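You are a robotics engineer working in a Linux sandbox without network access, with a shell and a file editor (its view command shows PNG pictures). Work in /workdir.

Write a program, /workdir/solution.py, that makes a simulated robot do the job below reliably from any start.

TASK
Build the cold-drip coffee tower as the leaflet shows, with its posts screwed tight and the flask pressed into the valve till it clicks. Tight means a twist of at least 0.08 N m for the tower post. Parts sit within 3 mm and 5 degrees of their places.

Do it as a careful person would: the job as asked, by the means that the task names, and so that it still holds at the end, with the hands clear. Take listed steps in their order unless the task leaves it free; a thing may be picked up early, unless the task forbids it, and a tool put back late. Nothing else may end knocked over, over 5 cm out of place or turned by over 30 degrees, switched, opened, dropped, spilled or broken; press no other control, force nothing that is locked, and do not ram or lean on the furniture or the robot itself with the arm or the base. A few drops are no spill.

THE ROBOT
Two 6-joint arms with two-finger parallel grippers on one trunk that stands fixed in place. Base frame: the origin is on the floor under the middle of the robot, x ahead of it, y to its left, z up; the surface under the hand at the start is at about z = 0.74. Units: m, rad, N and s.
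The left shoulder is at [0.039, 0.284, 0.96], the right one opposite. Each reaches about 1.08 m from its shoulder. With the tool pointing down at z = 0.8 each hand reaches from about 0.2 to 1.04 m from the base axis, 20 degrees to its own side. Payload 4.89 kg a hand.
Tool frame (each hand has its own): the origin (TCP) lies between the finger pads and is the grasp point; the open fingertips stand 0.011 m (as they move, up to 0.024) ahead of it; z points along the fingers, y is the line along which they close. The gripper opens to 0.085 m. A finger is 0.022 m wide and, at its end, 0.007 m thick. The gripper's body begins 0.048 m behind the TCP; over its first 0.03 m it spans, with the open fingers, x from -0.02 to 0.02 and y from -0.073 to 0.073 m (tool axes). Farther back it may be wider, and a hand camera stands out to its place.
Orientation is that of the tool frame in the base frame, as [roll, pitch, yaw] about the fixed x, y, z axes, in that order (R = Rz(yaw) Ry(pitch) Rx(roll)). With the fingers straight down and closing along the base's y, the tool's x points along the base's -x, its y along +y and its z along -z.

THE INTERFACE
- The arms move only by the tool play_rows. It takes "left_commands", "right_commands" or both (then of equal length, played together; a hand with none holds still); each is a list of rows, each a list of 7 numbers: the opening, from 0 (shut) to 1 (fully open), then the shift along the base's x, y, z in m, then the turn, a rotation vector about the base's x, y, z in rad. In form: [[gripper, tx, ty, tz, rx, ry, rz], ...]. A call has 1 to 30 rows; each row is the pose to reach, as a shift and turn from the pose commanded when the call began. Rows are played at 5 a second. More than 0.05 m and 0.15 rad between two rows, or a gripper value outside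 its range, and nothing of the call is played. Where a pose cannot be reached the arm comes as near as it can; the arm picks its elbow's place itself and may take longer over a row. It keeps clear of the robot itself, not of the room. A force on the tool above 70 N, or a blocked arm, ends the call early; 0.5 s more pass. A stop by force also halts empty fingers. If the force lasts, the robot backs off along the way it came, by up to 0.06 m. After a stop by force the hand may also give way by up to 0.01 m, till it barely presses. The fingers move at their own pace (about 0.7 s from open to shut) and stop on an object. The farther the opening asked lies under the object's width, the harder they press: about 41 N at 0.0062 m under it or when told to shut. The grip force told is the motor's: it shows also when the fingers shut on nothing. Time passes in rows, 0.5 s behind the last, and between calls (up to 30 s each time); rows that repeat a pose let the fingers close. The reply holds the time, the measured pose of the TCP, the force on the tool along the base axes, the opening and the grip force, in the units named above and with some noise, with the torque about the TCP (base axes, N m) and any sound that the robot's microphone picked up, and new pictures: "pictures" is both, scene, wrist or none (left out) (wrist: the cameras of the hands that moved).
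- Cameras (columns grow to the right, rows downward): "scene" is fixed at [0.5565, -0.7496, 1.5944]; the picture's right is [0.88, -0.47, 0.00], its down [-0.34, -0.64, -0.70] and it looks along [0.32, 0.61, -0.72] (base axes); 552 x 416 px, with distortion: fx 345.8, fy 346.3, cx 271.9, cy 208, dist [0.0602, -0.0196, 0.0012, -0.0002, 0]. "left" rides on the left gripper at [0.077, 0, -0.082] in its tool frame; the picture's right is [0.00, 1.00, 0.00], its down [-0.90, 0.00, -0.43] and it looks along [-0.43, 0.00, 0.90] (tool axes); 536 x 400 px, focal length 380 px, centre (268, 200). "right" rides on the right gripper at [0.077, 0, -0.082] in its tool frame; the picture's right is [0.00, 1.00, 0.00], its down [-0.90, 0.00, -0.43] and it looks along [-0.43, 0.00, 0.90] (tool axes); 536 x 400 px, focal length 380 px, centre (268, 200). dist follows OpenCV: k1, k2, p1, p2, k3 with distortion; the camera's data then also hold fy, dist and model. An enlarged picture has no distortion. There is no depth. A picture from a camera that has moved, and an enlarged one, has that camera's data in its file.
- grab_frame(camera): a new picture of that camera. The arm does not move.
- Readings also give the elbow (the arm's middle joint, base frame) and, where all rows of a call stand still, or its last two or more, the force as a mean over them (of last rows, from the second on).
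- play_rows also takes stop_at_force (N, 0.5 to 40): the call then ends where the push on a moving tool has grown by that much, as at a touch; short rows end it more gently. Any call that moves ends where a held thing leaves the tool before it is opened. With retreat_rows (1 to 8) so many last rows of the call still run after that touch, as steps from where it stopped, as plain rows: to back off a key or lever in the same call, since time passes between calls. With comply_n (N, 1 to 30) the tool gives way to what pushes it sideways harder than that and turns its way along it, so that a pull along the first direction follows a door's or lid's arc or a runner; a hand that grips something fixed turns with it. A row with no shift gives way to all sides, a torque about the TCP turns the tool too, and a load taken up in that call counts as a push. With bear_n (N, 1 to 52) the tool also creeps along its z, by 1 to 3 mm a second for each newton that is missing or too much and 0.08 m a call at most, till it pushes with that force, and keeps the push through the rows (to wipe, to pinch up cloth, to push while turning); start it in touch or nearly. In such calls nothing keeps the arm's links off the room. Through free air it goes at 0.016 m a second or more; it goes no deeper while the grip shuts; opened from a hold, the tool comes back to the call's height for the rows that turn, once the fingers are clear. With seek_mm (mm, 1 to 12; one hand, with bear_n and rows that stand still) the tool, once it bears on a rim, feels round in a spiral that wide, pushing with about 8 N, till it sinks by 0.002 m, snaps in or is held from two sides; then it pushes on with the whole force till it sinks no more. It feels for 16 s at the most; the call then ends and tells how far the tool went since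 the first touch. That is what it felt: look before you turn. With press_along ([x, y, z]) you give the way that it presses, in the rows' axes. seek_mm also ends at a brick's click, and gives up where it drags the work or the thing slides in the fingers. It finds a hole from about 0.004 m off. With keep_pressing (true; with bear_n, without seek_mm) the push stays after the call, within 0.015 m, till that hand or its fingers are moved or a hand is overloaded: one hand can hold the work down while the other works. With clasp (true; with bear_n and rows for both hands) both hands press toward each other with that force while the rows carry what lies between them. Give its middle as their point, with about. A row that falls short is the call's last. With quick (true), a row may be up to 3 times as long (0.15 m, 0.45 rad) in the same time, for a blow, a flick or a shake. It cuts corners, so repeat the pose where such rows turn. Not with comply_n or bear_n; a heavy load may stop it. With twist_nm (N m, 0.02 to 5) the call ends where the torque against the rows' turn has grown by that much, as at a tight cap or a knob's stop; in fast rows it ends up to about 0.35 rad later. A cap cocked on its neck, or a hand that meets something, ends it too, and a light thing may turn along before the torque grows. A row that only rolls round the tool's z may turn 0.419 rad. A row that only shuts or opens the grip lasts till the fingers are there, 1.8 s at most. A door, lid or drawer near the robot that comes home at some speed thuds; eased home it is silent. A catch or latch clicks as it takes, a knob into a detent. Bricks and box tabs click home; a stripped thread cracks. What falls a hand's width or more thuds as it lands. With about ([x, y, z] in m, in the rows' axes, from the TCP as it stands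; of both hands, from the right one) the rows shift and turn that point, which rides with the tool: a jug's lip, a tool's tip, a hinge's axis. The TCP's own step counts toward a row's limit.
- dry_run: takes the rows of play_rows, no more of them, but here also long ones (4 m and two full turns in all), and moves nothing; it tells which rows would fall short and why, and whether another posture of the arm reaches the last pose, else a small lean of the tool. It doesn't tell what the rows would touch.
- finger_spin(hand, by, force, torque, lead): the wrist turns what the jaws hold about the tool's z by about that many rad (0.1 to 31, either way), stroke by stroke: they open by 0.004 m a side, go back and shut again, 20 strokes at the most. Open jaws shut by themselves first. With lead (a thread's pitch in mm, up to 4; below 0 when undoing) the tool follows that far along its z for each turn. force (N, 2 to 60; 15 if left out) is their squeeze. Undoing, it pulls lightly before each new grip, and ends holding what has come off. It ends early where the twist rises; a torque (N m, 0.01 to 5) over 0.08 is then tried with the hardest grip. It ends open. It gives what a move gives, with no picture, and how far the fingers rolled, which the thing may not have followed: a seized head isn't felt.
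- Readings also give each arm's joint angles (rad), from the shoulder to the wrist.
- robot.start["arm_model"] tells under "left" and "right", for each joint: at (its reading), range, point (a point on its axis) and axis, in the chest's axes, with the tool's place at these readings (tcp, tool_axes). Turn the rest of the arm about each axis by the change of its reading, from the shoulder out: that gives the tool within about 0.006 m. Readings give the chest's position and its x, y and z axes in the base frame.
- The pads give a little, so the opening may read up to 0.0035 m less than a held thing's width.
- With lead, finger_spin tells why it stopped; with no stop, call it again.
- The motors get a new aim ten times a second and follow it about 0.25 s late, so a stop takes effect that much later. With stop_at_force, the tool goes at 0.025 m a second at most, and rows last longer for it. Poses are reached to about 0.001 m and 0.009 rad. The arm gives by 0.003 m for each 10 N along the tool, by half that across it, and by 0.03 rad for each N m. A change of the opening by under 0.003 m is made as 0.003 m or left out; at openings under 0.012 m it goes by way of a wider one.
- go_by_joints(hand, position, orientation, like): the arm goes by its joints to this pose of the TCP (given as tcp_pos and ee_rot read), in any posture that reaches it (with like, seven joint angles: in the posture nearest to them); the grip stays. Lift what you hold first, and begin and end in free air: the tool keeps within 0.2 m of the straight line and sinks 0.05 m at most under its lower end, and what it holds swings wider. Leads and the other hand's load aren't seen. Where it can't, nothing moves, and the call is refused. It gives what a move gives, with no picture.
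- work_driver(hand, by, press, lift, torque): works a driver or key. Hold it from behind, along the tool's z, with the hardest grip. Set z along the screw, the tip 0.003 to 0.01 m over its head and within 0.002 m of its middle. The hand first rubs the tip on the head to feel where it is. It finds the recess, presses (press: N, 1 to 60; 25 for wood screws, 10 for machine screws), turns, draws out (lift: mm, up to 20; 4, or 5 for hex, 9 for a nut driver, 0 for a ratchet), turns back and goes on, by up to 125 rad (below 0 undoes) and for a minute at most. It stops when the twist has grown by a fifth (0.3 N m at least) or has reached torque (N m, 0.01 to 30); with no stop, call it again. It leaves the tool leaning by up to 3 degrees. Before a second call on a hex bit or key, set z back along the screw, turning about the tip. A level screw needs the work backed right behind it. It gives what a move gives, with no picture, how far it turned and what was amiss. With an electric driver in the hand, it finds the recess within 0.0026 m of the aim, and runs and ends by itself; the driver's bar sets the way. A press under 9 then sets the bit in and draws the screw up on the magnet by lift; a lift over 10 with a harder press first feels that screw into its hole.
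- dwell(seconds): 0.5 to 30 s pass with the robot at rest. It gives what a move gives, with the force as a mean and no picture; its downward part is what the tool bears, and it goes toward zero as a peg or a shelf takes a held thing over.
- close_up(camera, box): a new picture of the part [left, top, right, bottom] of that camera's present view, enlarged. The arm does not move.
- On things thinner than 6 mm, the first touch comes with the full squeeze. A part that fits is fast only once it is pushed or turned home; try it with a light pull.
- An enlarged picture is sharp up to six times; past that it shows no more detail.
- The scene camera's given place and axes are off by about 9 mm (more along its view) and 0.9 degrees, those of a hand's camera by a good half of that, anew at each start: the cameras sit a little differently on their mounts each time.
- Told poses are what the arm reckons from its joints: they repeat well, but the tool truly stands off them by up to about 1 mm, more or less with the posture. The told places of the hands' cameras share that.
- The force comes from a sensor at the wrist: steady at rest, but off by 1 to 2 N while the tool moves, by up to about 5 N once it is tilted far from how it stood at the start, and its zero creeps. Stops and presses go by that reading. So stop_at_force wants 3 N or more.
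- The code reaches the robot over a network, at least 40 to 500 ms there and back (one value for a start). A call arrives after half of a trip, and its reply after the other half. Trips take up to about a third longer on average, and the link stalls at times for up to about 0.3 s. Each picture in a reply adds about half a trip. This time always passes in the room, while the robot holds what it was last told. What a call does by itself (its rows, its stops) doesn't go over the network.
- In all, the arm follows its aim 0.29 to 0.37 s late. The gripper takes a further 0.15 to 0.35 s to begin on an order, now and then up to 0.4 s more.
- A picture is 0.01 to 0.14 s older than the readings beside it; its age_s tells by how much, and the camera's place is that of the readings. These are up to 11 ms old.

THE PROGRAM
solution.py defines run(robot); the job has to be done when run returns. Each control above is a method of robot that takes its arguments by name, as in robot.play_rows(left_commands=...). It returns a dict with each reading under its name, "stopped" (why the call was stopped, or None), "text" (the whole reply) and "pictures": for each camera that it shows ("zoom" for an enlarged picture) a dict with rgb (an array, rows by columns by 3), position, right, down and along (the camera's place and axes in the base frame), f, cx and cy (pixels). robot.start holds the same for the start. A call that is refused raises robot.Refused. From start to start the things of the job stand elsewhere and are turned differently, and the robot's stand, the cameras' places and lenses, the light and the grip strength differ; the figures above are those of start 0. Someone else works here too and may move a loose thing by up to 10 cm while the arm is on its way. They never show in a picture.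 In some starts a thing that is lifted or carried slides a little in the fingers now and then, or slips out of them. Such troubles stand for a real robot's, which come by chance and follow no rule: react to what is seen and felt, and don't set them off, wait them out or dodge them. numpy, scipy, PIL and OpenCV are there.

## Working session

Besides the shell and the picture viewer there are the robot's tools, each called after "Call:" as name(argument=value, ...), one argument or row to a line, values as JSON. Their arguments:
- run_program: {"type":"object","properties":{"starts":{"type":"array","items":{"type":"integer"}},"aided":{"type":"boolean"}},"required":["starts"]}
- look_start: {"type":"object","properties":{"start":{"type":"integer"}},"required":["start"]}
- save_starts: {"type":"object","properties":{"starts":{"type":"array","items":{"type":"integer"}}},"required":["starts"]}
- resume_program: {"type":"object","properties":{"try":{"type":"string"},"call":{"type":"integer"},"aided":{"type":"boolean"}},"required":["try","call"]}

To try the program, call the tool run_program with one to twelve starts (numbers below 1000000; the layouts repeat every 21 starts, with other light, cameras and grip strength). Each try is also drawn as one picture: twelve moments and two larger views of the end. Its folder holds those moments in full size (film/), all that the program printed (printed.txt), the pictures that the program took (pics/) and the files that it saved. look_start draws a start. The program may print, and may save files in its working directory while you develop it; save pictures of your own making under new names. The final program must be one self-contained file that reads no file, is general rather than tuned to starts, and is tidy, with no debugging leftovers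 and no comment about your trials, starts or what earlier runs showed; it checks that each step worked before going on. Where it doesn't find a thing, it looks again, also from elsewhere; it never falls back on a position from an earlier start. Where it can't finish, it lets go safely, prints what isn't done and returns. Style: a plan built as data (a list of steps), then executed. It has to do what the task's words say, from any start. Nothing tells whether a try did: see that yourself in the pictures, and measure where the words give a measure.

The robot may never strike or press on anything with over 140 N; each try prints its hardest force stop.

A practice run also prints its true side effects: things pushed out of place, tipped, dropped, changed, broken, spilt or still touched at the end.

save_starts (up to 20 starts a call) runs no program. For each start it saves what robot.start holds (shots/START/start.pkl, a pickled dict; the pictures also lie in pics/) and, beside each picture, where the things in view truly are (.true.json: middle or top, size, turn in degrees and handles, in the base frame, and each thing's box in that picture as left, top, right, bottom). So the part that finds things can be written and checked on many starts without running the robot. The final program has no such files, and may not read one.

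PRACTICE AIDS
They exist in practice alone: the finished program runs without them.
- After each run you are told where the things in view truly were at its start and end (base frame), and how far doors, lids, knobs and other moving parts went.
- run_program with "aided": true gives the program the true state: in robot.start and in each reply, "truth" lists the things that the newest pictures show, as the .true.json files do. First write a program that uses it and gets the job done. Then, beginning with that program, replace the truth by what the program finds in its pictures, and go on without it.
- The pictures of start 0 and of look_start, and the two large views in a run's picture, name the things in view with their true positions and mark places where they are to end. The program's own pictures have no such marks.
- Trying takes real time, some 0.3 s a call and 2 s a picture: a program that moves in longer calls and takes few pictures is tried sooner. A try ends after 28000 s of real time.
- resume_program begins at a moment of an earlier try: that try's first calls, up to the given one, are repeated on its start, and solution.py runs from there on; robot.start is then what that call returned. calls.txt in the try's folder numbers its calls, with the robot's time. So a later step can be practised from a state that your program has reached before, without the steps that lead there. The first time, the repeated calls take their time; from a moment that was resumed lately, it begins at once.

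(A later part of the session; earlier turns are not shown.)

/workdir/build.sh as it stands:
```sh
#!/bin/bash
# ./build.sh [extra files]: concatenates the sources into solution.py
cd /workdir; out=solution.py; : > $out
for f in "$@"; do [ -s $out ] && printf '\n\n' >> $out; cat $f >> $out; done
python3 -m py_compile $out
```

Call:
run_program(
  starts=[0,1,2,3],
  aided=true,
)

```text
start 0: the program ran to its end; ended at 939 s after 272 calls; force stops 0; side effects: none; picture: runs/022_start0/film.png
truly, at the start (base frame, m): weighted tower base middle [0.758, 0.097, 0.752], turned -92.0 degrees; brass finial middle [0.671, -0.321, 0.751], turned -32.0 degrees; brass finial middle [0.794, -0.136, 0.751], turned 18.0 degrees; brass finial middle [0.901, 0.076, 0.751], turned 0.0 degrees; large cup holder middle [0.686, 0.316, 0.747], turned 14.0 degrees; small cup holder middle [0.775, 0.583, 0.747], turned -3.0 degrees; glass carafe middle [0.679, -0.085, 0.79], turned -2.0 degrees; china funnel middle [0.641, -0.194, 0.751], turned 35.0 degrees; grounds cup middle [0.87, -0.302, 0.789], turned 173.0 degrees; drip spreader middle [0.74, -0.367, 0.762], turned -170.0 degrees; drip valve middle [0.83, -0.08, 0.766], turned 63.0 degrees; flask lid middle [0.827, -0.201, 0.75], turned 26.0 degrees; tower post middle [0.893, 0.385, 0.894], turned -110.0 degrees; tower post middle [0.874, 0.334, 0.894], turned -110.0 degrees; tower post middle [0.855, 0.282, 0.894], turned -110.0 degrees; water flask middle [0.571, -0.354, 0.781], turned -107.0 degrees
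truly, at the end (base frame, m): weighted tower base middle [0.679, 0.035, 0.752], turned -97.0 degrees; brass finial middle [0.671, -0.321, 0.751], turned -32.0 degrees; brass finial middle [0.794, -0.136, 0.751], turned 18.0 degrees; brass finial middle [0.901, 0.076, 0.751], turned 0.0 degrees; large cup holder middle [0.685, 0.317, 0.747], turned 14.0 degrees; small cup holder middle [0.775, 0.583, 0.747], turned -3.0 degrees; glass carafe middle [0.678, 0.035, 0.808], turned 99.0 degrees; china funnel middle [0.678, 0.034, 0.861], turned 102.0 degrees; grounds cup middle [0.87, -0.302, 0.789], turned 173.0 degrees; drip spreader middle [0.74, -0.367, 0.762], turned -170.0 degrees; drip valve middle [0.83, -0.08, 0.766], turned 63.0 degrees; flask lid middle [0.827, -0.201, 0.75], turned 26.0 degrees; tower post middle [0.752, 0.026, 0.905], turned -136.0 degrees; tower post middle [0.634, -0.024, 0.905], turned 115.0 degrees; tower post middle [0.65, 0.103, 0.905], turned -108.0 degrees; water flask middle [0.571, -0.354, 0.781], turned -107.0 degrees
slide the large holder down the posts: the tower is not where it was
slide the large holder down the posts: the tower is not where it was
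slide the large holder down the posts: the tower is not where it was
not done: slide the large holder down the posts

start 1: the program ran to its end; ended at 1088 s after 308 calls; force stops 0; side effects: none; picture: runs/022_start1/film.png
truly, at the start (base frame, m): weighted tower base middle [0.798, 0.078, 0.752], turned 96.0 degrees; brass finial middle [0.744, -0.295, 0.751], turned -103.0 degrees; brass finial middle [0.937, -0.277, 0.751], turned 40.0 degrees; brass finial middle [0.826, -0.346, 0.751], turned -35.0 degrees; large cup holder middle [0.739, 0.299, 0.747], turned -90.0 degrees; small cup holder middle [0.809, 0.649, 0.747], turned -7.0 degrees; glass carafe middle [0.863, -0.083, 0.79], turned 84.0 degrees; china funnel middle [0.694, -0.144, 0.751], turned 137.0 degrees; grounds cup middle [0.742, -0.382, 0.789], turned 58.0 degrees; drip spreader middle [0.647, 0.082, 0.762], turned -7.0 degrees; drip valve middle [1.041, 0.069, 0.766], turned 29.0 degrees; flask lid middle [0.973, -0.11, 0.75], turned -127.0 degrees; tower post middle [0.891, 0.45, 0.894], turned -56.0 degrees; tower post middle [0.922, 0.405, 0.894], turned -56.0 degrees; tower post middle [0.953, 0.359, 0.894], turned -56.0 degrees; water flask middle [0.825, -0.203, 0.808], turned -71.0 degrees
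truly, at the end (base frame, m): weighted tower base middle [0.712, -0.019, 0.752], turned 93.0 degrees; brass finial middle [0.744, -0.295, 0.751], turned -103.0 degrees; brass finial middle [0.937, -0.277, 0.751], turned 40.0 degrees; brass finial middle [0.826, -0.346, 0.751], turned -35.0 degrees; large cup holder middle [0.739, 0.299, 0.747], turned -90.0 degrees; small cup holder middle [0.809, 0.649, 0.747], turned -7.0 degrees; glass carafe middle [0.712, -0.018, 0.808], turned 100.0 degrees; china funnel middle [0.711, -0.019, 0.861], turned -156.0 degrees; grounds cup middle [0.742, -0.382, 0.789], turned 58.0 degrees; drip spreader middle [0.655, 0.174, 0.762], turned 141.0 degrees; drip valve middle [1.041, 0.069, 0.766], turned 29.0 degrees; flask lid middle [0.973, -0.11, 0.75], turned -127.0 degrees; tower post middle [0.752, -0.081, 0.905], turned -88.0 degrees; tower post middle [0.638, -0.023, 0.905], turned 11.0 degrees; tower post middle [0.746, 0.047, 0.905], turned 18.0 degrees; water flask middle [0.825, -0.203, 0.808], turned -71.0 degrees
slide the large holder down the posts: the tower is not where it was
slide the large holder down the posts: the tower is not where it was
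slide the large holder down the posts: the tower is not where it was
not done: slide the large holder down the posts

start 2: the program ran to its end; ended at 1469 s after 478 calls; force stops 0; side effects: drip finial1 on the floor; drip finial2 on the floor; drip finial3 on the floor; drip valve on the floor; picture: runs/022_start2/film.png
truly, at the start (base frame, m): weighted tower base middle [0.786, -0.04, 0.752], turned 176.0 degrees; brass finial middle [0.916, 0.072, 0.751], turned -172.0 degrees; brass finial middle [0.63, -0.06, 0.751], turned 66.0 degrees; brass finial middle [0.741, -0.499, 0.751], turned -53.0 degrees; large cup holder middle [0.658, 0.165, 0.747], turned -97.0 degrees; small cup holder middle [0.661, 0.373, 0.747], turned 112.0 degrees; glass carafe middle [0.63, -0.229, 0.79], turned -68.0 degrees; china funnel middle [0.737, -0.236, 0.751], turned 117.0 degrees; grounds cup middle [0.624, -0.422, 0.789], turned 159.0 degrees; drip spreader middle [0.839, -0.41, 0.762], turned 155.0 degrees; drip valve middle [0.747, -0.336, 0.766], turned 42.0 degrees; flask lid middle [0.93, -0.466, 0.75], turned 85.0 degrees; tower post middle [0.941, 0.256, 0.894], turned -124.0 degrees; tower post middle [0.911, 0.21, 0.894], turned -124.0 degrees; tower post middle [0.88, 0.164, 0.894], turned -124.0 degrees; water flask middle [0.943, -0.271, 0.781], turned -44.0 degrees
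truly, at the end (base frame, m): 
slide the large holder down the posts: the tower is not where it was
put the small holder on the posts: the fingers met something on their way to the small holder
press the flask into the valve till it clicks: the right arm fell short
while getting clear: the right arm fell short
press the flask into the valve till it clicks: the tower is not where it was
press the flask into the valve till it clicks: no clear way for the right arm
not done: press the flask into the valve till it clicks

start 3: the program ran to its end; ended at 281 s after 74 calls; force stops 0; side effects: none; picture: runs/022_start3/film.png
truly, at the start (base frame, m): weighted tower base middle [0.93, 0.122, 0.752], turned -111.0 degrees; brass finial middle [0.609, 0.153, 0.751], turned 78.0 degrees; brass finial middle [0.749, 0.143, 0.751], turned -78.0 degrees; brass finial middle [0.579, -0.109, 0.751], turned 84.0 degrees; large cup holder middle [0.683, 0.337, 0.747], turned -117.0 degrees; small cup holder middle [0.676, 0.579, 0.747], turned 49.0 degrees; glass carafe middle [0.734, -0.096, 0.79], turned 54.0 degrees; china funnel middle [0.638, -0.314, 0.751], turned 11.0 degrees; grounds cup middle [0.763, -0.21, 0.789], turned 174.0 degrees; drip spreader middle [0.676, 0.103, 0.762], turned -149.0 degrees; drip valve middle [0.862, -0.068, 0.766], turned 25.0 degrees; flask lid middle [0.893, -0.314, 0.75], turned 155.0 degrees; tower post middle [0.874, 0.485, 0.894], turned -98.0 degrees; tower post middle [0.866, 0.43, 0.894], turned -98.0 degrees; tower post middle [0.858, 0.376, 0.894], turned -98.0 degrees; water flask middle [0.761, -0.37, 0.783], turned 76.0 degrees
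truly, at the end (base frame, m): weighted tower base middle [0.93, 0.122, 0.752], turned -111.0 degrees; brass finial middle [0.609, 0.153, 0.751], turned 78.0 degrees; brass finial middle [0.749, 0.143, 0.751], turned -78.0 degrees; brass finial middle [0.579, -0.109, 0.751], turned 84.0 degrees; large cup holder middle [0.683, 0.337, 0.747], turned -117.0 degrees; small cup holder middle [0.676, 0.579, 0.747], turned 49.0 degrees; glass carafe middle [0.734, -0.096, 0.79], turned 54.0 degrees; china funnel middle [0.638, -0.314, 0.751], turned 11.0 degrees; grounds cup middle [0.763, -0.21, 0.789], turned 174.0 degrees; drip spreader middle [0.676, 0.103, 0.762], turned -149.0 degrees; drip valve middle [0.862, -0.068, 0.766], turned 25.0 degrees; flask lid middle [0.893, -0.314, 0.75], turned 155.0 degrees; tower post middle [0.874, 0.485, 0.894], turned -98.0 degrees; tower post middle [0.866, 0.43, 0.894], turned -98.0 degrees; tower post middle [0.858, 0.376, 0.894], turned -98.0 degrees; water flask middle [0.761, -0.37, 0.783], turned 76.0 degrees
set the base in its place: the carafe is not where it was
set the base in its place: the carafe is not where it was
set the base in its place: the carafe is not where it was
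not done: set the base in its place
```

```bash
cd /workdir; sed -n '/step 8/,$p' runs/022_start2/log.txt | grep -v "width\|stands" | cut -c1-175 | head -150
```

```text
162/40 == step 8 put the carafe in the recess t 722.40 cpu 141 MB 388
162/40 take carafe right tilt 0.00 under
165/41 locate carafe [-0.2 0.7 0.0] tilt 0.00 support 0.39
169/42     true-est *caraf [-0.9 -0.8 -0. ] t0
173/43     true-est *caraf [-0.6 -1.8  0.1] t0
173/43   hold was 0.50 scan -0:0.47 0:0.46 8:0.23 12:0.24 16:0.25 20:0.22 23:0.25 28:0.24
173/43   tower [0.3 1.0] 0.23 support 0.83 343
177/44     true-est base [-0.9 -1.6  0. ] t0 *caraf [-0.4 -2.  -0.4] t0
177/44   hold was 0.50 scan 0:0.45 0:0.37 7:0.28 13:0.22 15:0.22 21:0.22 24:0.21 27:0.25
177/44   tower [0.1 -0.1] 0.05 support 0.71 365
181/44   lower False [-7.0 2.8 7.7] push [-0.4 0.2 0.3]
183/44   lower True [-7.4 2.4 5.9] push [-0.0 0.3 2.9]
186/45     true-est base [-1.  -1.5  0. ] t0 *caraf [-0.5 -1.4  0.1] t0
186/45   hold was 0.50 scan 0:0.43 0:0.44 7:0.23 12:0.24 16:0.27 21:0.24 24:0.23 26:0.22
186/45   tower [-0.1 -0.2] -0.03 support 0.70 364
190/45   lower False [-0.0 -0.4 15.6] push [0.5 -0.0 0.0]
192/45   lower False [0.1 -0.1 7.8] push [0.6 -0.1 0.3]
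194/45   lower True [-0.3 0.0 3.9] push [0.3 1.2 2.4]
197/45   lower True [-0.0 0.5 0.5] push [0.7 0.1 2.1]
200/46 confirm carafe [0.8 0.6 0.0] merit 0.51 0.22 72
200/46 == step 9 put the funnel on the carafe t 804.90 cpu 148 MB 388
200/46 take funnel right tilt 0.00 under
203/47 locate funnel [-0.4 0.5 -0.0] tilt 0.00 support 0.79
207/48     true-est *funne [-0.7 -1.5 -0. ] t0
210/49     true-est *funne [-0.4 -2.   0.8] t0
210/49   hold was 0.80 scan 0:0.97 0:0.97 8:0.11 12:0.10 16:0.11 20:0.11 24:0.10 29:0.12
210/49   tower [-0.3 0.4] -0.05 support 0.64 444
210/49   bearer [0.7 -0.3] merit 0.56 71
214/50     true-est base [-0.5 -1.8  0. ] t0 caraf [ 0.5 -1.8  0. ] t0 *funne [-1.  -1.4  0. ] t0
214/50   hold was 0.80 scan 0:0.95 0:0.95 8:0.19 12:0.16 16:0.19 21:0.17 24:0.16 28:0.17
214/50   tower [0.2 0.3] -0.04 support 0.63 448
214/50   bearer [0.6 -0.2] merit 0.62 93
218/50   lower False [0.0 -0.0 16.8] push [-0.5 0.2 0.3]
220/50   lower False [0.1 -0.0 7.9] push [-0.2 -0.3 0.3]
222/50   lower True [0.2 -0.0 -1.4] push [-0.7 -0.0 2.9]
225/51     true-est base [-0.7 -2.1  0. ] t0 caraf [ 0.3 -2.1  0. ] t0
225/51 confirm funnel [0.1 -0.4 -0.0] merit 1.00 1.00 50
225/51 == step 10 slide the large holder down the posts t 864.40 cpu 152 MB 388
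225/51 take large holder left tilt 25.00 under
228/52     true-est base [-0.7 -2.1  0. ] t0 caraf [ 0.3 -2.1  0. ] t0 funne [-0.7 -2.1 -1. ] t0
228/52 locate large holder [0.7 -0.1 -0.0] tilt 0.00 support 0.80
232/53     true-est base [-0.7 -2.1  0. ] t0 *large [-1.  -0.6 -0.1] t0 caraf [ 0.3 -2.1  0. ] t0 funne [-0.7 -2.1 -1. ] t0
236/54     true-est base [-0.7 -2.1  0. ] t0 *large [-0.6 -0.5  0.2] t0 caraf [ 0.3 -2.1  0. ] t0 funne [-0.7 -2.1 -1. ] t0
236/54   hold was 0.50 scan 1:0.63 3:0.10 8:0.11 12:0.10 16:0.12 20:0.09 24:0.10 28:0.11
236/54   swung 0.68
236/54   tower [4.0 0.4] 0.01 support 0.43 7
236/54 TROUBLE the tower is not where it was
240/55     true-est base [-4.7 -2.6  0. ] t0 post [-3.7 -1.9  0. ] t0 post [-4. -2.  0.] t0 post [-4.3 -1.9  0. ] t0 *large [-0.6 -0.3 -0.5] t0 caraf [-3.7 -2.6  0. ] t0 funne
240/55   hold was 0.50 scan 0:0.61 3:0.10 8:0.07 12:0.11 16:0.12 20:0.09 24:0.12 29:0.14
240/55   swung 0.77
240/55   SLID [0.2 0.2 -0.3] [0.0 1.1 0.0]
243/55 set down large holder [0.640 0.168 0.740] True [0.5 0.1 -0.9]
245/55 == step 10 slide the large holder down the posts t 919.70 cpu 157 MB 388
245/55 take large holder left tilt 25.00 under
247/56     true-est base [-4.7 -2.6  0. ] t0 post [-3.7 -1.9  0. ] t0 post [-4. -2.  0.] t0 post [-4.3 -1.9  0. ] t0 caraf [-3.7 -2.6  0. ] t0 funne [-4.7 -2.6 -1. ] t0
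247/56 locate large holder [0.6 0.3 -0.0] tilt 0.00 support 0.82
251/57     true-est base [-4.7 -2.6  0. ] t0 post [-3.7 -1.9  0. ] t0 post [-4. -2.  0.] t0 post [-4.3 -1.9  0. ] t0 *large [-0.6 -0.2  0. ] t0 caraf [-3.7 -2.6  0. ] t0 funne
255/58     true-est base [-4.7 -2.6  0. ] t0 post [-3.7 -1.9  0. ] t0 post [-4. -2.  0.] t0 post [-4.3 -1.9  0. ] t0 *large [-0.5 -0.9 -0.2] t0 caraf [-3.7 -2.6  0. ] t0 funne
255/58   hold was 0.53 scan 0:0.63 4:0.08 8:0.09 12:0.10 15:0.10 20:0.11 24:0.10 29:0.24
255/58   swung 0.69
255/58   tower [-3.0 -2.3] 0.37 support 0.74 19
255/58   bearer [-0.0 0.0] merit 0.86 18
259/58   lower False [0.1 0.7 167.4] push [-0.4 -0.1 -0.1]
261/58   lower False [-0.3 0.2 127.4] push [-0.9 0.0 -0.0]
263/58   lower False [-0.6 0.2 87.3] push [-0.3 0.3 0.4]
265/58   lower False [-0.4 0.4 47.7] push [-0.1 -0.0 0.0]
267/58   lower False [-0.3 0.5 7.9] push [-1.0 0.3 -0.3]
269/58   lower True [-0.5 0.4 -0.2] push [-0.4 0.3 2.7]
272/59     true-est funne [-1.7  0.7 -1. ] t0
272/59 confirm large holder [-0.6 0.1 -0.0] merit 1.00 1.00 28
272/59 == step 11 put the cup in the large holder t 976.00 cpu 160 MB 388
272/59 take cup right tilt 0.00 under
275/60     true-est funne [-1.7  0.7 -1. ] t0
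275/60 locate cup [-0.4 0.4 -0.0] tilt 0.00 support 0.59
279/61     true-est *cup [-0.4 -1.3 -0. ] t0 funne [-1.7  0.7 -1. ] t0
282/62     true-est *cup [-0.4 -1.1 -0.4] t0 funne [-1.7  0.7 -1. ] t0
282/62   hold was 0.63 scan 0:0.61 3:0.45 8:0.41 12:0.43 15:0.41 19:0.40 23:0.41 28:0.41
282/62   tower [-1.0 1.6] -0.20 support 0.79 275
282/62   bearer [0.3 0.0] merit 1.00 23
286/62   lower False [0.0 0.1 68.6] push [0.6 0.4 0.7]
288/62   lower False [0.3 -0.1 28.4] push [0.5 0.6 0.5]
290/62   lower False [-1.0 -0.3 7.7] push [0.2 0.6 0.6]
292/62   lower True [-0.9 0.1 0.0] push [0.4 0.8 2.2]
295/63     true-est base [-0.6 -1.9  0. ] t0
295/63 confirm cup [-0.8 -0.3 -0.0] merit 0.67 0.56 139
295/63 == step 12 lay the spreader in the cup t 1027.60 cpu 164 MB 388
295/63 take spreader right tilt 0.00 under
297/64     true-est base [-0.6 -1.9  0. ] t0 cup [-0.6 -1.9  0. ] t0
297/64 locate spreader [-0.0 0.2 -0.0] tilt 0.00 support 1.00
301/65     true-est base [-0.6 -1.9  0. ] t0 cup [-0.6 -1.9  0. ] t0 *sprea [-1.4 -1.4 -0. ] t0
304/66     true-est base [-0.6 -1.9  0. ] t0 cup [-0.6 -1.9  0. ] t0 *sprea [-0.9 -1.2  0.3] t0
304/66   hold was 0.87 scan 0:0.76 0:0.74 0:0.76 11:0.31 17:0.25 21:0.23 24:0.25 26:0.27
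304/66   tower [-0.2 0.2] -0.08 support 0.67 347
304/66   bearer [-1.1 -0.2] merit 0.55 96
308/66   lower False [0.4 -0.1 39.9] push [-0.2 0.1 0.3]
310/66   lower False [0.9 -0.3 7.9] push [0.3 0.0 0.2]
312/66   lower True [0.5 0.0 -0.8] push [-0.7 -0.2 2.7]
315/67     true-est base [-0.5 -2.1  0. ] t0 large [-0.3 -1.7  0.5] t0 cup [-0.5 -2.1  0. ] t0
315/67 confirm spreader [-2.0 0.7 -0.0] merit 0.00 1.00 4
317/68     true-est base [-0.5 -2.1  0. ] t0 large [-0.3 -1.7  0.5] t0 cup [-0.5 -2.1  0. ] t0
317/68   tower [0.7 -0.3] 0.25 support 0.73 484
317/68 confirm spreader [-1.0 -0.4 -0.0] merit 0.60 0.27 15
317/68 == step 13 put the small holder on the posts t 1077.00 cpu 168 MB 388
317/68 take small holder left tilt 0.00 under
320/69     true-est base [-1.2 -1.8  0. ] t0 large [-1.1 -1.4  0.5] t0 cup [-1.2 -1.8  0. ] t0 sprea [-1.5 -1.1 -1. ] t0
320/69 locate small holder [0.1 0.2 0.0] tilt 0.00 support 0.84
322/69 TROUBLE the fingers met something on their way to the small holder
323/69 == step 13 put the small holder on the posts t 1093.80 cpu 168 MB 388
325/70     true-est base [-1.2 -1.8  0. ] t0 large [-1.1 -1.4  0.5] t0 cup [-1.2 -1.8  0. ] t0 sprea [-1.5 -1.1 -1. ] t0
327/71     true-est base [-1.2 -1.8  0. ] t0 large [-1.1 -1.4  0.5] t0 cup [-1.2 -1.8  0. ] t0 sprea [-1.5 -1.1 -1. ] t0
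329/72     true-est base [-1.2 -1.8  0. ] t0 large [-1.1 -1.4  0.5] t0 cup [-1.2 -1.8  0. ] t0 sprea [-1.5 -1.1 -1. ] t0
331/73     true-est base [-1.2 -1.8  0. ] t0 large [-1.1 -1.4  0.5] t0 cup [-1.2 -1.8  0. ] t0 sprea [-1.5 -1.1 -1. ] t0
331/73 found again small holder [0.660 0.458 0.747] tilt 0.00
331/73 take small holder left tilt 0.00 under
333/74     true-est base [-1.2 -1.8  0. ] t0 large [-1.1 -1.4  0.5] t0 cup [-1.2 -1.8  0. ] t0 sprea [-1.5 -1.1 -1. ] t0
333/74 locate small holder [0.4 0.1 -0.0] tilt 0.00 support 0.82
337/75     true-est base [-1.2 -1.8  0. ] t0 large [-1.1 -1.4  0.5] t0 *small [ 0.2 -0.4 -0. ] t0 cup [-1.2 -1.8  0. ] t0 sprea [-1.5 -1.1 -1. ] t0
340/76     true-est base [-1.2 -1.8  0. ] t0 large [-1.1 -1.4  0.5] t0 *small [-0.1 -0.2  0.4] t0 cup [-1.2 -1.8  0. ] t0 sprea [-1.5 -1.1 -1. ] t0
340/76   hold was 0.92 scan 0:0.98 0:0.98 0:0.98 0:0.98 0:0.98 20:0.11 26:0.18 28:0.17
340/76   swung 1.00
340/76   tower [-0.2 -1.3] -0.42 support 0.71 250
340/76   bearer [-0.0 0.2] merit 0.64 113
344/76   lower False [-0.9 -0.1 39.9] push [0.3 -0.6 0.3]
346/76   lower False [-0.8 -0.1 8.3] push [0.4 -0.3 -0.1]
348/76   lower True [-0.6 0.0 -0.1] push [0.4 -1.0 2.4]
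351/77 confirm small holder [-1.1 0.6 -0.0] merit 1.00 1.00 43
351/77 == step 14 cap the first post t 1151.50 cpu 172 MB 388
351/77 take finial right tilt 25.00 over
354/78 locate finial [-0.6 -0.2 -0.0] tilt 0.00 support 1.00
358/79     true-est *finia [-1.1 -1.  -0. ] t0
361/80     true-est *finia [ 0.1 -0.5 -0.3] t0
361/80   hold was 0.71 scan -0:0.67 -0:0.69 8:0.33 8:0.32 19:0.27 24:0.36 24:0.34 26:0.45
361/80   tower [-0.5 0.4] 0.38 support 0.87 142
361/80   bearer [0.2 -0.3] merit 0.00 5
365/80   lower False [0.1 -0.1 39.7] push [-0.5 0.3 0.4]
367/80   lower False [0.1 0.0 8.3] push [0.0 -0.2 0.3]
369/80   lower True [-0.2 -0.1 -0.2] push [0.3 0.1 3.1]
372/81 confirm finial [0.4 -0.2 -0.0] merit 0.59 0.48 29
372/81 == step 15 cap the second post t 1197.90 cpu 175 MB 388
372/81 take finial right tilt 0.00 under
375/82 locate finial [-0.4 1.5 0.0] tilt 0.00 support 0.97
379/83     true-est *finia [-0.3 -1.7  0.4] t1
382/84     true-est *finia [ 0.6 -1.4  0.2] t0
382/84   hold was 0.75 scan 0:0.75 1:0.52 8:0.41 13:0.33 13:0.27 21:0.46 22:0.36 27:0.29
382/84   tower [-0.2 0.5] -0.05 support 0.96 132
382/84   bearer [0.1 0.5] merit 0.00 9
386/84   lower False [-0.3 0.1 39.5] push [-0.0 -0.4 -0.0]
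388/84   lower False [0.1 0.5 9.2] push [-0.3 1.2 2.7]
391/84   lower True [-0.0 0.7 -0.3] push [0.1 0.0 2.9]
394/85 confirm finial [0.4 0.5 -0.0] merit 0.77 0.77 30
```

```bash
cd /workdir; wc -l src/*; cat mk.sh; ls runs | tail -8
```

```text
  103 src/a_geometry.py
  186 src/b_robot_shape.py
  148 src/c_parts.py
  335 src/d_vision.py
   98 src/e_arm.py
  119 src/f_bench.py
  137 src/g_grips.py
  204 src/h_hands.py
  372 src/i_build.py
   50 src/j_plan.py
 1752 total
#!/bin/bash
# ./mk.sh [state.pkl] : dev build (with optional resume state).  ./mk.sh final : tidy build
cd /workdir
if [ "$1" = final ]; then ./build.sh src/*.py; sed -i '/# DEV$/d' solution.py; python3 -m py_compile solution.py; exit; fi
: > v/resume.py
[ -n "$1" ] && python3 -c "import base64,sys;print('RESUME=%r'%base64.b64encode(open('$1','rb').read()).decode())" > v/resume.py
[ -f tweak.py ] && cat tweak.py >> v/resume.py
./build.sh src/*.py dev.py v/resume.py
020_start0
020_start1
020_start2
021_start1
022_start0
022_start1
022_start2
022_start3
```

```bash
cd /workdir; cat src/a_*.py src/b_*.py src/c_*.py
```

```text
"""Builds the cold-drip coffee tower of the leaflet with two arms and their hand cameras."""
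import heapq
from dataclasses import dataclass, field, replace
from functools import cache, cached_property

import cv2
import numpy as np
from scipy.ndimage import gaussian_filter1d, map_coordinates
from scipy.optimize import least_squares
from scipy.spatial.transform import Rotation, Slerp

# ---------------------------------------------------------------- frames

MM = 0.001
TABLE = 0.74
UP = np.array([0.0, 0.0, 1.0])
FINGERS_DOWN = np.diag([-1.0, 1.0, -1.0])
norm = np.linalg.norm


class Trouble(Exception):
    """A step did not go as planned."""


def turn(vector):
    return Rotation.from_rotvec(vector).as_matrix()


def turn_of(matrix):
    return Rotation.from_matrix(matrix).as_rotvec()


def yawed(angle):
    return turn(np.multiply.outer(angle, UP))


def pitched(angle):
    return turn(np.multiply.outer(angle, [0.0, -1.0, 0.0]))


def level(angle):
    return np.array([np.cos(angle), np.sin(angle), 0.0])


def bearing(vector):
    return np.arctan2(vector[1], vector[0])


def wrapped(angle, period=2 * np.pi):
    return (angle + period / 2) % period - period / 2


def swing(start, end):
    """The smallest rotation that takes one unit vector to another."""
    axis = np.cross(start, end)
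    if norm(axis) < 1e-9:
        return np.eye(3) if start @ end > 0 else turn([np.pi, 0, 0])
    return turn(axis / norm(axis) * np.arctan2(norm(axis), start @ end))


@dataclass
class Pose:
    """A place and an orientation, or a stack of them."""
    p: np.ndarray
    R: np.ndarray = field(default_factory=lambda: np.eye(3))

    def __matmul__(self, other):
        return Pose(self.p + np.einsum('...ij,...j->...i', self.R, other.p), self.R @ other.R)

    def __getitem__(self, index):
        return Pose(self.p[index], self.R[index])

    def inverse(self):
        back = np.swapaxes(self.R, -1, -2)
        return Pose(-np.einsum('...ij,...j->...i', back, self.p), back)

    def shifted(self, by):
        return Pose(self.p + by, self.R)

    def spun(self, angles):
        """Turned about its own z."""
        return self @ Pose(np.zeros(np.shape(angles) + (3,)), yawed(angles))

    def place(self, points):
        return np.asarray(points) @ np.swapaxes(self.R, -1, -2) + (self.p if self.p.ndim == 1 else self.p[:, None])

    @property
    def axis(self):
        return self.R[..., 2]

    @property
    def yaw(self):
        return bearing(self.R[:, 0])

    @property
    def tilt(self):
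        return np.arccos(np.clip(self.R[2, 2], -1, 1))


def stacked(poses):
    return Pose(np.array([pose.p for pose in poses]), np.array([pose.R for pose in poses]))


# ---------------------------------------------------------------- the robot's shape and reach

SIDES = {'left': 1.0, 'right': -1.0}
SHOULDER = np.array([0.06, -0.42, 0.96])
UPPER_ARM, FOREARM, WRIST_ASIDE, WRIST_LINK, TOOL_LENGTH = 0.425, 0.392, 0.134, 0.100, 0.242
JOINT_LOW = np.array([-2.5, -1.2, 0.30, -0.9, 0.50, -2.88])
JOINT_HIGH = np.array([2.5, 1.8, 2.62, 4.6, 2.64, 2.88])
FULL_OPENING = 0.085
CAMERA = Pose(np.array([0.077, 0.0, -0.082]), pitched(np.arcsin(0.43)) @ yawed(np.pi / 2))
LINK_RADII = np.array([0.045] * 4 + [0.041] * 8)


def shoulder(side):
    return SHOULDER * [1, -SIDES[side], 1]


def posture(side, tools):
    """Joint angles (nan where out of reach) and the middles of the spheres that make up the links."""
    mirror = np.array([1.0, -SIDES[side], 1.0])
    R = tools.R * np.outer(mirror, mirror)
    z = R[:, :, 2]
    wrist = tools.p * mirror - TOOL_LENGTH * z - SHOULDER
    with np.errstate(invalid='ignore'):
        pan = np.arctan2(wrist[:, 1], wrist[:, 0]) - np.arcsin(WRIST_ASIDE / np.hypot(wrist[:, 0], wrist[:, 1]))
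        ahead = np.stack([np.cos(pan), np.sin(pan), 0 * pan], 1)
        aside = np.cross(UP, ahead)
        pitch = np.arctan2((z * ahead).sum(1), -z[:, 2])
        link = np.cos(pitch)[:, None] * ahead + np.sin(pitch)[:, None] * UP
        knuckle = wrist - WRIST_LINK * link
        out, high = (knuckle * ahead).sum(1), knuckle[:, 2]
        bend = np.arccos((out ** 2 + high ** 2 - UPPER_ARM ** 2 - FOREARM ** 2) / (2 * UPPER_ARM * FOREARM))
        lean = np.arctan2(out, high) - np.arctan2(FOREARM * np.sin(bend), UPPER_ARM + FOREARM * np.cos(bend))
        joints = np.stack([pan, lean, bend, lean + bend + pitch, np.arccos(np.clip((z * aside).sum(1), -1, 1)),
                           np.arctan2((link * R[:, :, 1]).sum(1), -(link * R[:, :, 0]).sum(1))], 1)
    elbow = UPPER_ARM * (np.sin(lean)[:, None] * ahead + np.cos(lean)[:, None] * UP) + 0.007 * aside
    end = knuckle - 0.127 * aside
    middles = [end + share * (elbow - end) for share in (0.12, 0.26, 0.42, 0.6)]
    middles += [end + offset * aside for offset in (-0.025, 0.02, 0.07)]
    middles += [knuckle + offset * link for offset in (-0.025, 0.015, 0.055)] + [wrist, wrist - 0.025 * z]
    return joints, (np.stack(middles, 1) + SHOULDER) * mirror


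def joint_slack(joints):
    return np.nan_to_num(np.minimum(joints - JOINT_LOW, JOINT_HIGH - joints).min(1), nan=-1.0)


def fingertip(opening):
    """How far the fingertips stand ahead of the tool's origin."""
    return np.sqrt(0.05715 ** 2 - (opening / 2 - 0.0057) ** 2) - 0.0327


def hand_spheres(opening, closing=0.0):
    """Rows of x, y, z and radius in the tool's frame, with the fingers as long as they get in closing by so much."""
    half, tip = opening / 2 / MM, fingertip(opening - closing) / MM
    spheres = [(0, 0, z, 39) for z in (-135, -160, -190, -215)]
    spheres += [(0, y, z, 18) for y, z in ((0, -66), (-24, -88), (24, -88))]
    spheres += [(28 * np.cos(a), 28 * np.sin(a), -114, 10) for a in np.arange(0.4, 6.3, 0.785)]
    spheres += [(-46, y, z, 10) for y in (-10, 10) for z in (-92, -115)]
    spheres += [(80, 0, -103, 20), (55, 0, -116, 8)]
    for sign in (-1, 1):
        spheres += [(x, sign * (half + 3.5), tip - 3.5, 3.8) for x in (-7.5, 7.5)]
        spheres += [(x, sign * (half + 7), tip - back, 7) for x in (-4, 4) for back in (14, 30)]
        spheres += [(x, sign * (half + 10), tip - 46, 9) for x in (-8, 8)]
        low, high = np.array([half + 28, tip - 52]), np.array([58 + half / 7, -68 - half / 2.2])
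        for y, z in (low, (low + high) / 2, high):
            spheres += [(x, sign * y, z, 8) for x in (-7, 7)]
    return np.array(spheres, float) * MM


def depth_outside(points, drums):
    """Distance of points from the nearest of some cylinders (rows of middle, axis, radius and half length)."""
    if not len(drums):
        return np.ones(points.shape[:-1])
    flat = points.reshape(-1, 3)
    middles, axes = drums[:, :3], drums[:, 3:6]
    along = flat @ axes.T - (middles * axes).sum(1)
    squared = (flat ** 2).sum(1)[:, None] - 2 * flat @ middles.T + (middles ** 2).sum(1)
    out = np.sqrt(np.maximum(squared - along ** 2, 0)) - drums[:, 6]
    over = np.abs(along) - drums[:, 7]
    depth = np.where((out > 0) & (over > 0), np.hypot(out, over), np.maximum(out, over))
    return depth.min(1).reshape(points.shape[:-1])


@dataclass
class Space:
    """What an arm has to keep clear of, and the spheres that ride with its tool."""
    side: str
    drums: np.ndarray
    spheres: np.ndarray

    def clearance(self, tools, table=True):
        """The smallest gap at each of the poses; -1 where the arm can't take the pose."""
        joints, links = posture(self.side, tools)
        gaps = np.full(len(joints), -1.0)
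        radii = np.r_[self.spheres[:, 3], LINK_RADII]
        usable = np.flatnonzero(joint_slack(joints) > 0)
        for part in np.array_split(usable, len(usable) // 100 + 1):
            hand = tools[part].place(self.spheres[:, :3])
            points = np.concatenate([hand, links[part]], 1)
            depth = depth_outside(points, self.drums)
            if table:
                depth = np.minimum(depth, points[..., 2] - TABLE)
            own = norm(hand[:, :, None] - links[part, None, :5], axis=-1) - self.spheres[:, 3:] - LINK_RADII[:5]
            gaps[part] = np.minimum((depth - radii).min(1), own.min((1, 2), initial=1.0))
        return gaps


# ---------------------------------------------------------------- routes

ROOMY = 0.025


def straight(start, end, step=0.01):
    count = int(max(norm(end.p - start.p) / step, norm(turn_of(end.R @ start.R.T)) / 0.1)) + 2
    share = np.linspace(0, 1, count)[:, None]
    return Pose(start.p + share * (end.p - start.p), turn(share * turn_of(end.R @ start.R.T)) @ start.R)


def find_route(space, start, goal):
    """A clear chain of tool poses. It turns about the vertical as far as it can, so that a load stays upright."""
    change = goal.R @ start.R.T
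    lean = turn_of(swing(change.T @ UP, UP))
    twist = turn_of(change @ turn(lean).T)[2]
    ends = stacked([start, goal])
    joints = posture(space.side, ends)[0]
    wanted = SIDES[space.side] * np.nan_to_num(np.diff(joints[:, 5] - joints[:, 0])[0])
    twist = min(twist + 2 * np.pi * np.arange(-1, 2), key=lambda angle: abs(angle - wanted))
    sweep = 0.08 * (abs(twist) + norm(lean))
    end_gaps = space.clearance(ends)

    def poses(states):
        return Pose(states[:, :3], yawed(states[:, 3] * twist) @ turn(states[:, 3:] * lean) @ start.R)

    def is_clear(states):
        need = np.full(len(states), room)
        for end, gap in zip(ends.p, end_gaps):
            need = np.minimum(need, max(gap - 0.002, -0.004) + 0.2 * norm(states[:, :3] - end, axis=1))
        return space.clearance(poses(states)) >= need

    def between(a, b):
        count = int(max(norm(b[:3] - a[:3]) / 0.012, abs(b[3] - a[3]) * sweep / 0.008)) + 2
        return np.linspace(a, b, count)

    nodes, room = np.array([[*start.p, 0], [*goal.p, 1]]), ROOMY
    if is_clear(between(*nodes)[1:]).all():
        return poses(between(*nodes))
    random = np.random.default_rng(0)
    extra = [[*(end + rise * UP), share] for end in ends.p for rise in (0, 0.04, 0.09, 0.15, 0.22, 0.3)
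             for share in (0, 0.5, 1)]
    for spread, room in ((0.08, ROOMY), (0.2, ROOMY), (0.1, 0.012), (0.3, 0.007)):
        cloud = random.uniform([*(ends.p.min(0) - spread), -0.2], [*(ends.p.max(0) + spread), 1.2], (250, 4))
        cloud[:, 3] = cloud[:, 3].clip(0, 1)
        cloud = np.array(extra + list(cloud))
        cloud = cloud[(cloud[:, 0] > 0.42) & (cloud[:, 0] < max(0.95, *ends.p[:, 0]) + 0.001)]
        nodes = np.vstack([nodes[:2], cloud[is_clear(cloud)][:130]])
        chain = cheapest_chain(nodes * [1, 1, 1, sweep], lambda i, j: is_clear(between(nodes[i], nodes[j])[1:]).all())
        if chain:
            return poses(np.vstack([nodes[:1]] + [between(nodes[i], nodes[j])[1:] for i, j in zip(chain, chain[1:])]))
    raise Trouble('no clear way for the %s arm' % space.side)


def cheapest_chain(nodes, is_open, budget=500):
    """A* from node 0 to node 1 over all links, which are only checked when they are needed."""
    cost = norm(nodes[:, None] - nodes, axis=-1) + 0.02
    queue, came_from = [(0.0, 0.0, 0, None)], {}
    while queue and budget:
        _, so_far, node, before = heapq.heappop(queue)
        if node in came_from:
            continue
        if before is not None:
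            budget -= 1
            if not is_open(before, node):
                continue
        came_from[node] = before
        if node == 1:
            chain = [1]
            while chain[0]:
                chain.insert(0, came_from[chain[0]])
            return chain
        for other in range(len(nodes)):
            if other not in came_from:
                total = so_far + cost[node, other]
                heapq.heappush(queue, (total + 1.3 * cost[other, 1] * (other != 1), total, other, node))
    return None


# ---------------------------------------------------------------- the parts (measures in mm, z up from the lowest point)

HOLE_CIRCLE = 74
THIRDS = np.arange(3) * 2 * np.pi / 3


@dataclass
class Solid:
    """A convex piece of a part. The drums are the cylinders that stand for it as an obstacle."""
    colour: str
    points: np.ndarray
    drums: list


def ring(radius, z, at=(0, 0), count=48):
    angles = np.arange(count) * 2 * np.pi / count
    radius *= 1 + np.pi ** 2 / 3 / count ** 2
    return np.c_[at[0] + radius * np.cos(angles), at[1] + radius * np.sin(angles), np.full(count, z)] * MM


def turned(colour, *profile):
    """A solid of revolution from pairs of radius and height."""
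    radii, heights = np.array(profile, float).T * MM
    levels = np.linspace(heights[0], heights[-1], 2 + int(np.ptp(radii) / 0.006))
    drums = [[0, 0, (low + high) / 2, *UP, np.interp(np.linspace(low, high), heights, radii).max(), (high - low) / 2]
             for low, high in zip(levels, levels[1:])]
    return Solid(colour, np.vstack([ring(*pair) for pair in profile]), drums)


def rod(radius, low, high):
    return [(radius, z) for z in np.linspace(low, high, 6)]


def neck(top):
    """A glass neck in a sleeve, whose far side shows through the glass no farther than the mouth."""
    return [turned('tan', (24.5, top - 19.3), (24.5, top - 10), (21.5, top - 1.5)), turned(None, (24.5, top - 10), (24.5, top))]


def hole(radius, z, at=(0, 0)):
    return Solid('hole', ring(radius, z, at, 24), [])


def box(length, width, height):
    corners = [(x, y, z) for x in (-length / 2, length / 2) for y in (-width / 2, width / 2) for z in (0, height)]
    drums = [[x * MM, y * MM, height / 2 * MM, *UP, 0.023, height / 2 * MM]
             for x in np.linspace(18 - length / 2, length / 2 - 18, round(length / 35)) for y in (-17, 17)]
    return Solid('pine', np.array(corners) * MM, drums)


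def holder(hub_radius, half_width=13.8, height=15):
    points = np.vstack([ring(half_width, z, (x, 0), 32) for x in (20, 47, HOLE_CIRCLE) for z in (0, height)])
    half = (HOLE_CIRCLE + half_width) / 2 * MM
    return [turned('wood', (hub_radius, 0), (hub_radius, height))] + [
        Solid('wood', points @ yawed(angle).T,
              [[*(level(angle) * half + UP * height / 2 * MM), *level(angle), half_width * MM, half]]) for angle in THIRDS]


def spread_out(points, spacing):
    """As few of the points as leave no gap wider than the spacing."""
    chosen, gaps = [], np.ones(len(points))
    while gaps.max() > spacing:
        chosen.append(points[gaps.argmax()])
        gaps = np.minimum(gaps, norm(points - chosen[-1], axis=1))
    return np.array(chosen)


@dataclass
class Zone:
    """Where the jaws can take a part: its width there, the fingertips' lowest height and the way out from its axis."""
    width: float
    floor: float
    out: float = 0


class Kind:
    """A kind of part. It is round, or looks the same from a number of sides."""

    def __init__(self, name, solids, *zones, sides=0):
        self.name, self.solids, self.zones, self.sides = name, solids, zones, sides
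        self.points = np.vstack([solid.points for solid in solids])
        self.drums = np.array([drum for solid in solids for drum in solid.drums])
        self.height, self.radius = self.points[:, 2].max(), norm(self.points[:, :2], axis=1).max()
        self.skin = spread_out(self.points, 0.02)
        self.middle = np.array([0, 0, self.height / 2])
        self.probes = {solid.colour: self.inner_points(solid.colour) for solid in solids if solid.colour not in (None, 'step')}

    def inner_points(self, colour):
        inner = []
        for points in [solid.points for solid in self.solids if solid.colour == colour]:
            shrunk = (points - points.mean(0)) * np.clip(1 - 0.01 / (np.ptp(points, axis=0) + 1e-6), 0.2, 1)
            inner += [points.mean(0) + shrunk, points.mean(0) + shrunk / 2]
        return spread_out(np.vstack(inner), np.ptp(np.vstack(inner), axis=0).max() / 6)

    def resting(self, tilt):
        """Its pose on the table, leaning by that much."""
        return Pose((TABLE - (self.points @ pitched(tilt)[2]).min()) * UP, pitched(tilt))

    def stances(self):
        """The poses in which it may come to rest."""
        if self.sides:
            return [self.resting(0)]
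        profile = np.c_[norm(self.points[:, :2], axis=1), self.points[:, 2]]
        hull = cv2.convexHull(np.vstack([profile, profile * [-1, 1]]).round(4).astype(np.float32))[:, 0]
        sides = np.roll(hull, -1, 0) - hull
        return [self.resting(np.arctan2(abs(up), out)) for out, up in sides if up >= 0 and np.hypot(out, up) > 0.014]


BASE = Kind('base', [turned('wood', (96, 0), (96, 22.5), (95.5, 23.5), (94.5, 24))]
            + [hole(4.5, 24, HOLE_CIRCLE * level(angle)) for angle in THIRDS], sides=3)
POST = Kind('post', [turned(None, (4, 0), (4, 7.5)), turned('black', *rod(9, 7.5, 134.5)),
                     turned('black', *rod(6.5, 134.5, 269), (5.5, 270)), turned('black', (4, 270), (4, 295.5), (2.7, 297)),
                     Solid('step', ring(9, 134.5), []), Solid('step', ring(6.5, 269), [])],
            Zone(13, 240), Zone(18, 100))
CARAFE = Kind('carafe', [turned('glass', (37, 0), (37, 38), (24, 80.5)), *neck(100)], Zone(49, 82))
FUNNEL = Kind('funnel', [turned('white', (20.3, 0), (20.3, 7)), turned('white', (27, 7), (27, 21), (26, 22))], Zone(54, 4))
LARGE_HOLDER = Kind('large holder', holder(36.7), Zone(27.6, 2, 48), sides=3)
SMALL_HOLDER = Kind('small holder', holder(28.6), Zone(27.6, 2, 42), sides=3)
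CUP = Kind('cup', [turned(None, (20, 0), (20, 18)), turned('grounds', (24.8, 21), (24.8, 74)),
                   turned('glass', (28, 18), (28, 98))], Zone(56, 74))
SPREADER = Kind('spreader', [turned('steel', (24, 0), (24, 3)), turned('steel', (6, 3), (6, 43), (5, 44))], Zone(12, 26))
FINIAL = Kind('finial', [turned('brass', (9, 0), (9, 18.5), (8.5, 20.7), (7.2, 22.3), (4.5, 23.2))], Zone(18, 4))
VALVE = Kind('valve', [turned('brass', (11.5, 0), (11.5, 24)), turned('brass', (19, 24), (19, 51.2), (18.2, 52))],
             Zone(38, 28))
BULB = [(43 * np.sin(angle), 61.5 - 43 * np.cos(angle)) for angle in np.linspace(0.28, 2.2, 12)]
FLASK = Kind('flask', [turned('red', (12, 0), (12, 20)), turned('glass', *BULB, (24, 102)), *neck(125)], Zone(49, 104))
LID = Kind('lid', [turned('wood', (20.3, 0), (20.3, 8)), turned('wood', (26, 8), (26, 17.3), (25.1, 19.2), (23, 20))],
           Zone(52, 3))
RACK = Kind('rack', [box(170, 70, 40)], sides=2)
RACK_PLACES = np.array([(x, 0, 6) for x in (-55, 0, 55)]) * MM
FULL_RACK = Kind('rack of posts', RACK.solids + [Solid(solid.colour, solid.points + place, [])
                                                 for place in RACK_PLACES for solid in POST.solids], sides=2)
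BLOCK = Kind('block', [box(70, 70, 24), hole(12.5, 24)], sides=4)


@dataclass(eq=False)
class Thing:
    """Its state is one of loose, held, lost, built and fixed."""
    kind: Kind
    pose: Pose
    state: str = 'loose'

    @property
    def middle(self):
        return self.pose.place(self.kind.middle)

    def drums(self):
        drums = self.kind.drums
        return np.c_[self.pose.place(drums[:, :3]), drums[:, 3:6] @ self.pose.R.T, drums[:, 6:]]
```

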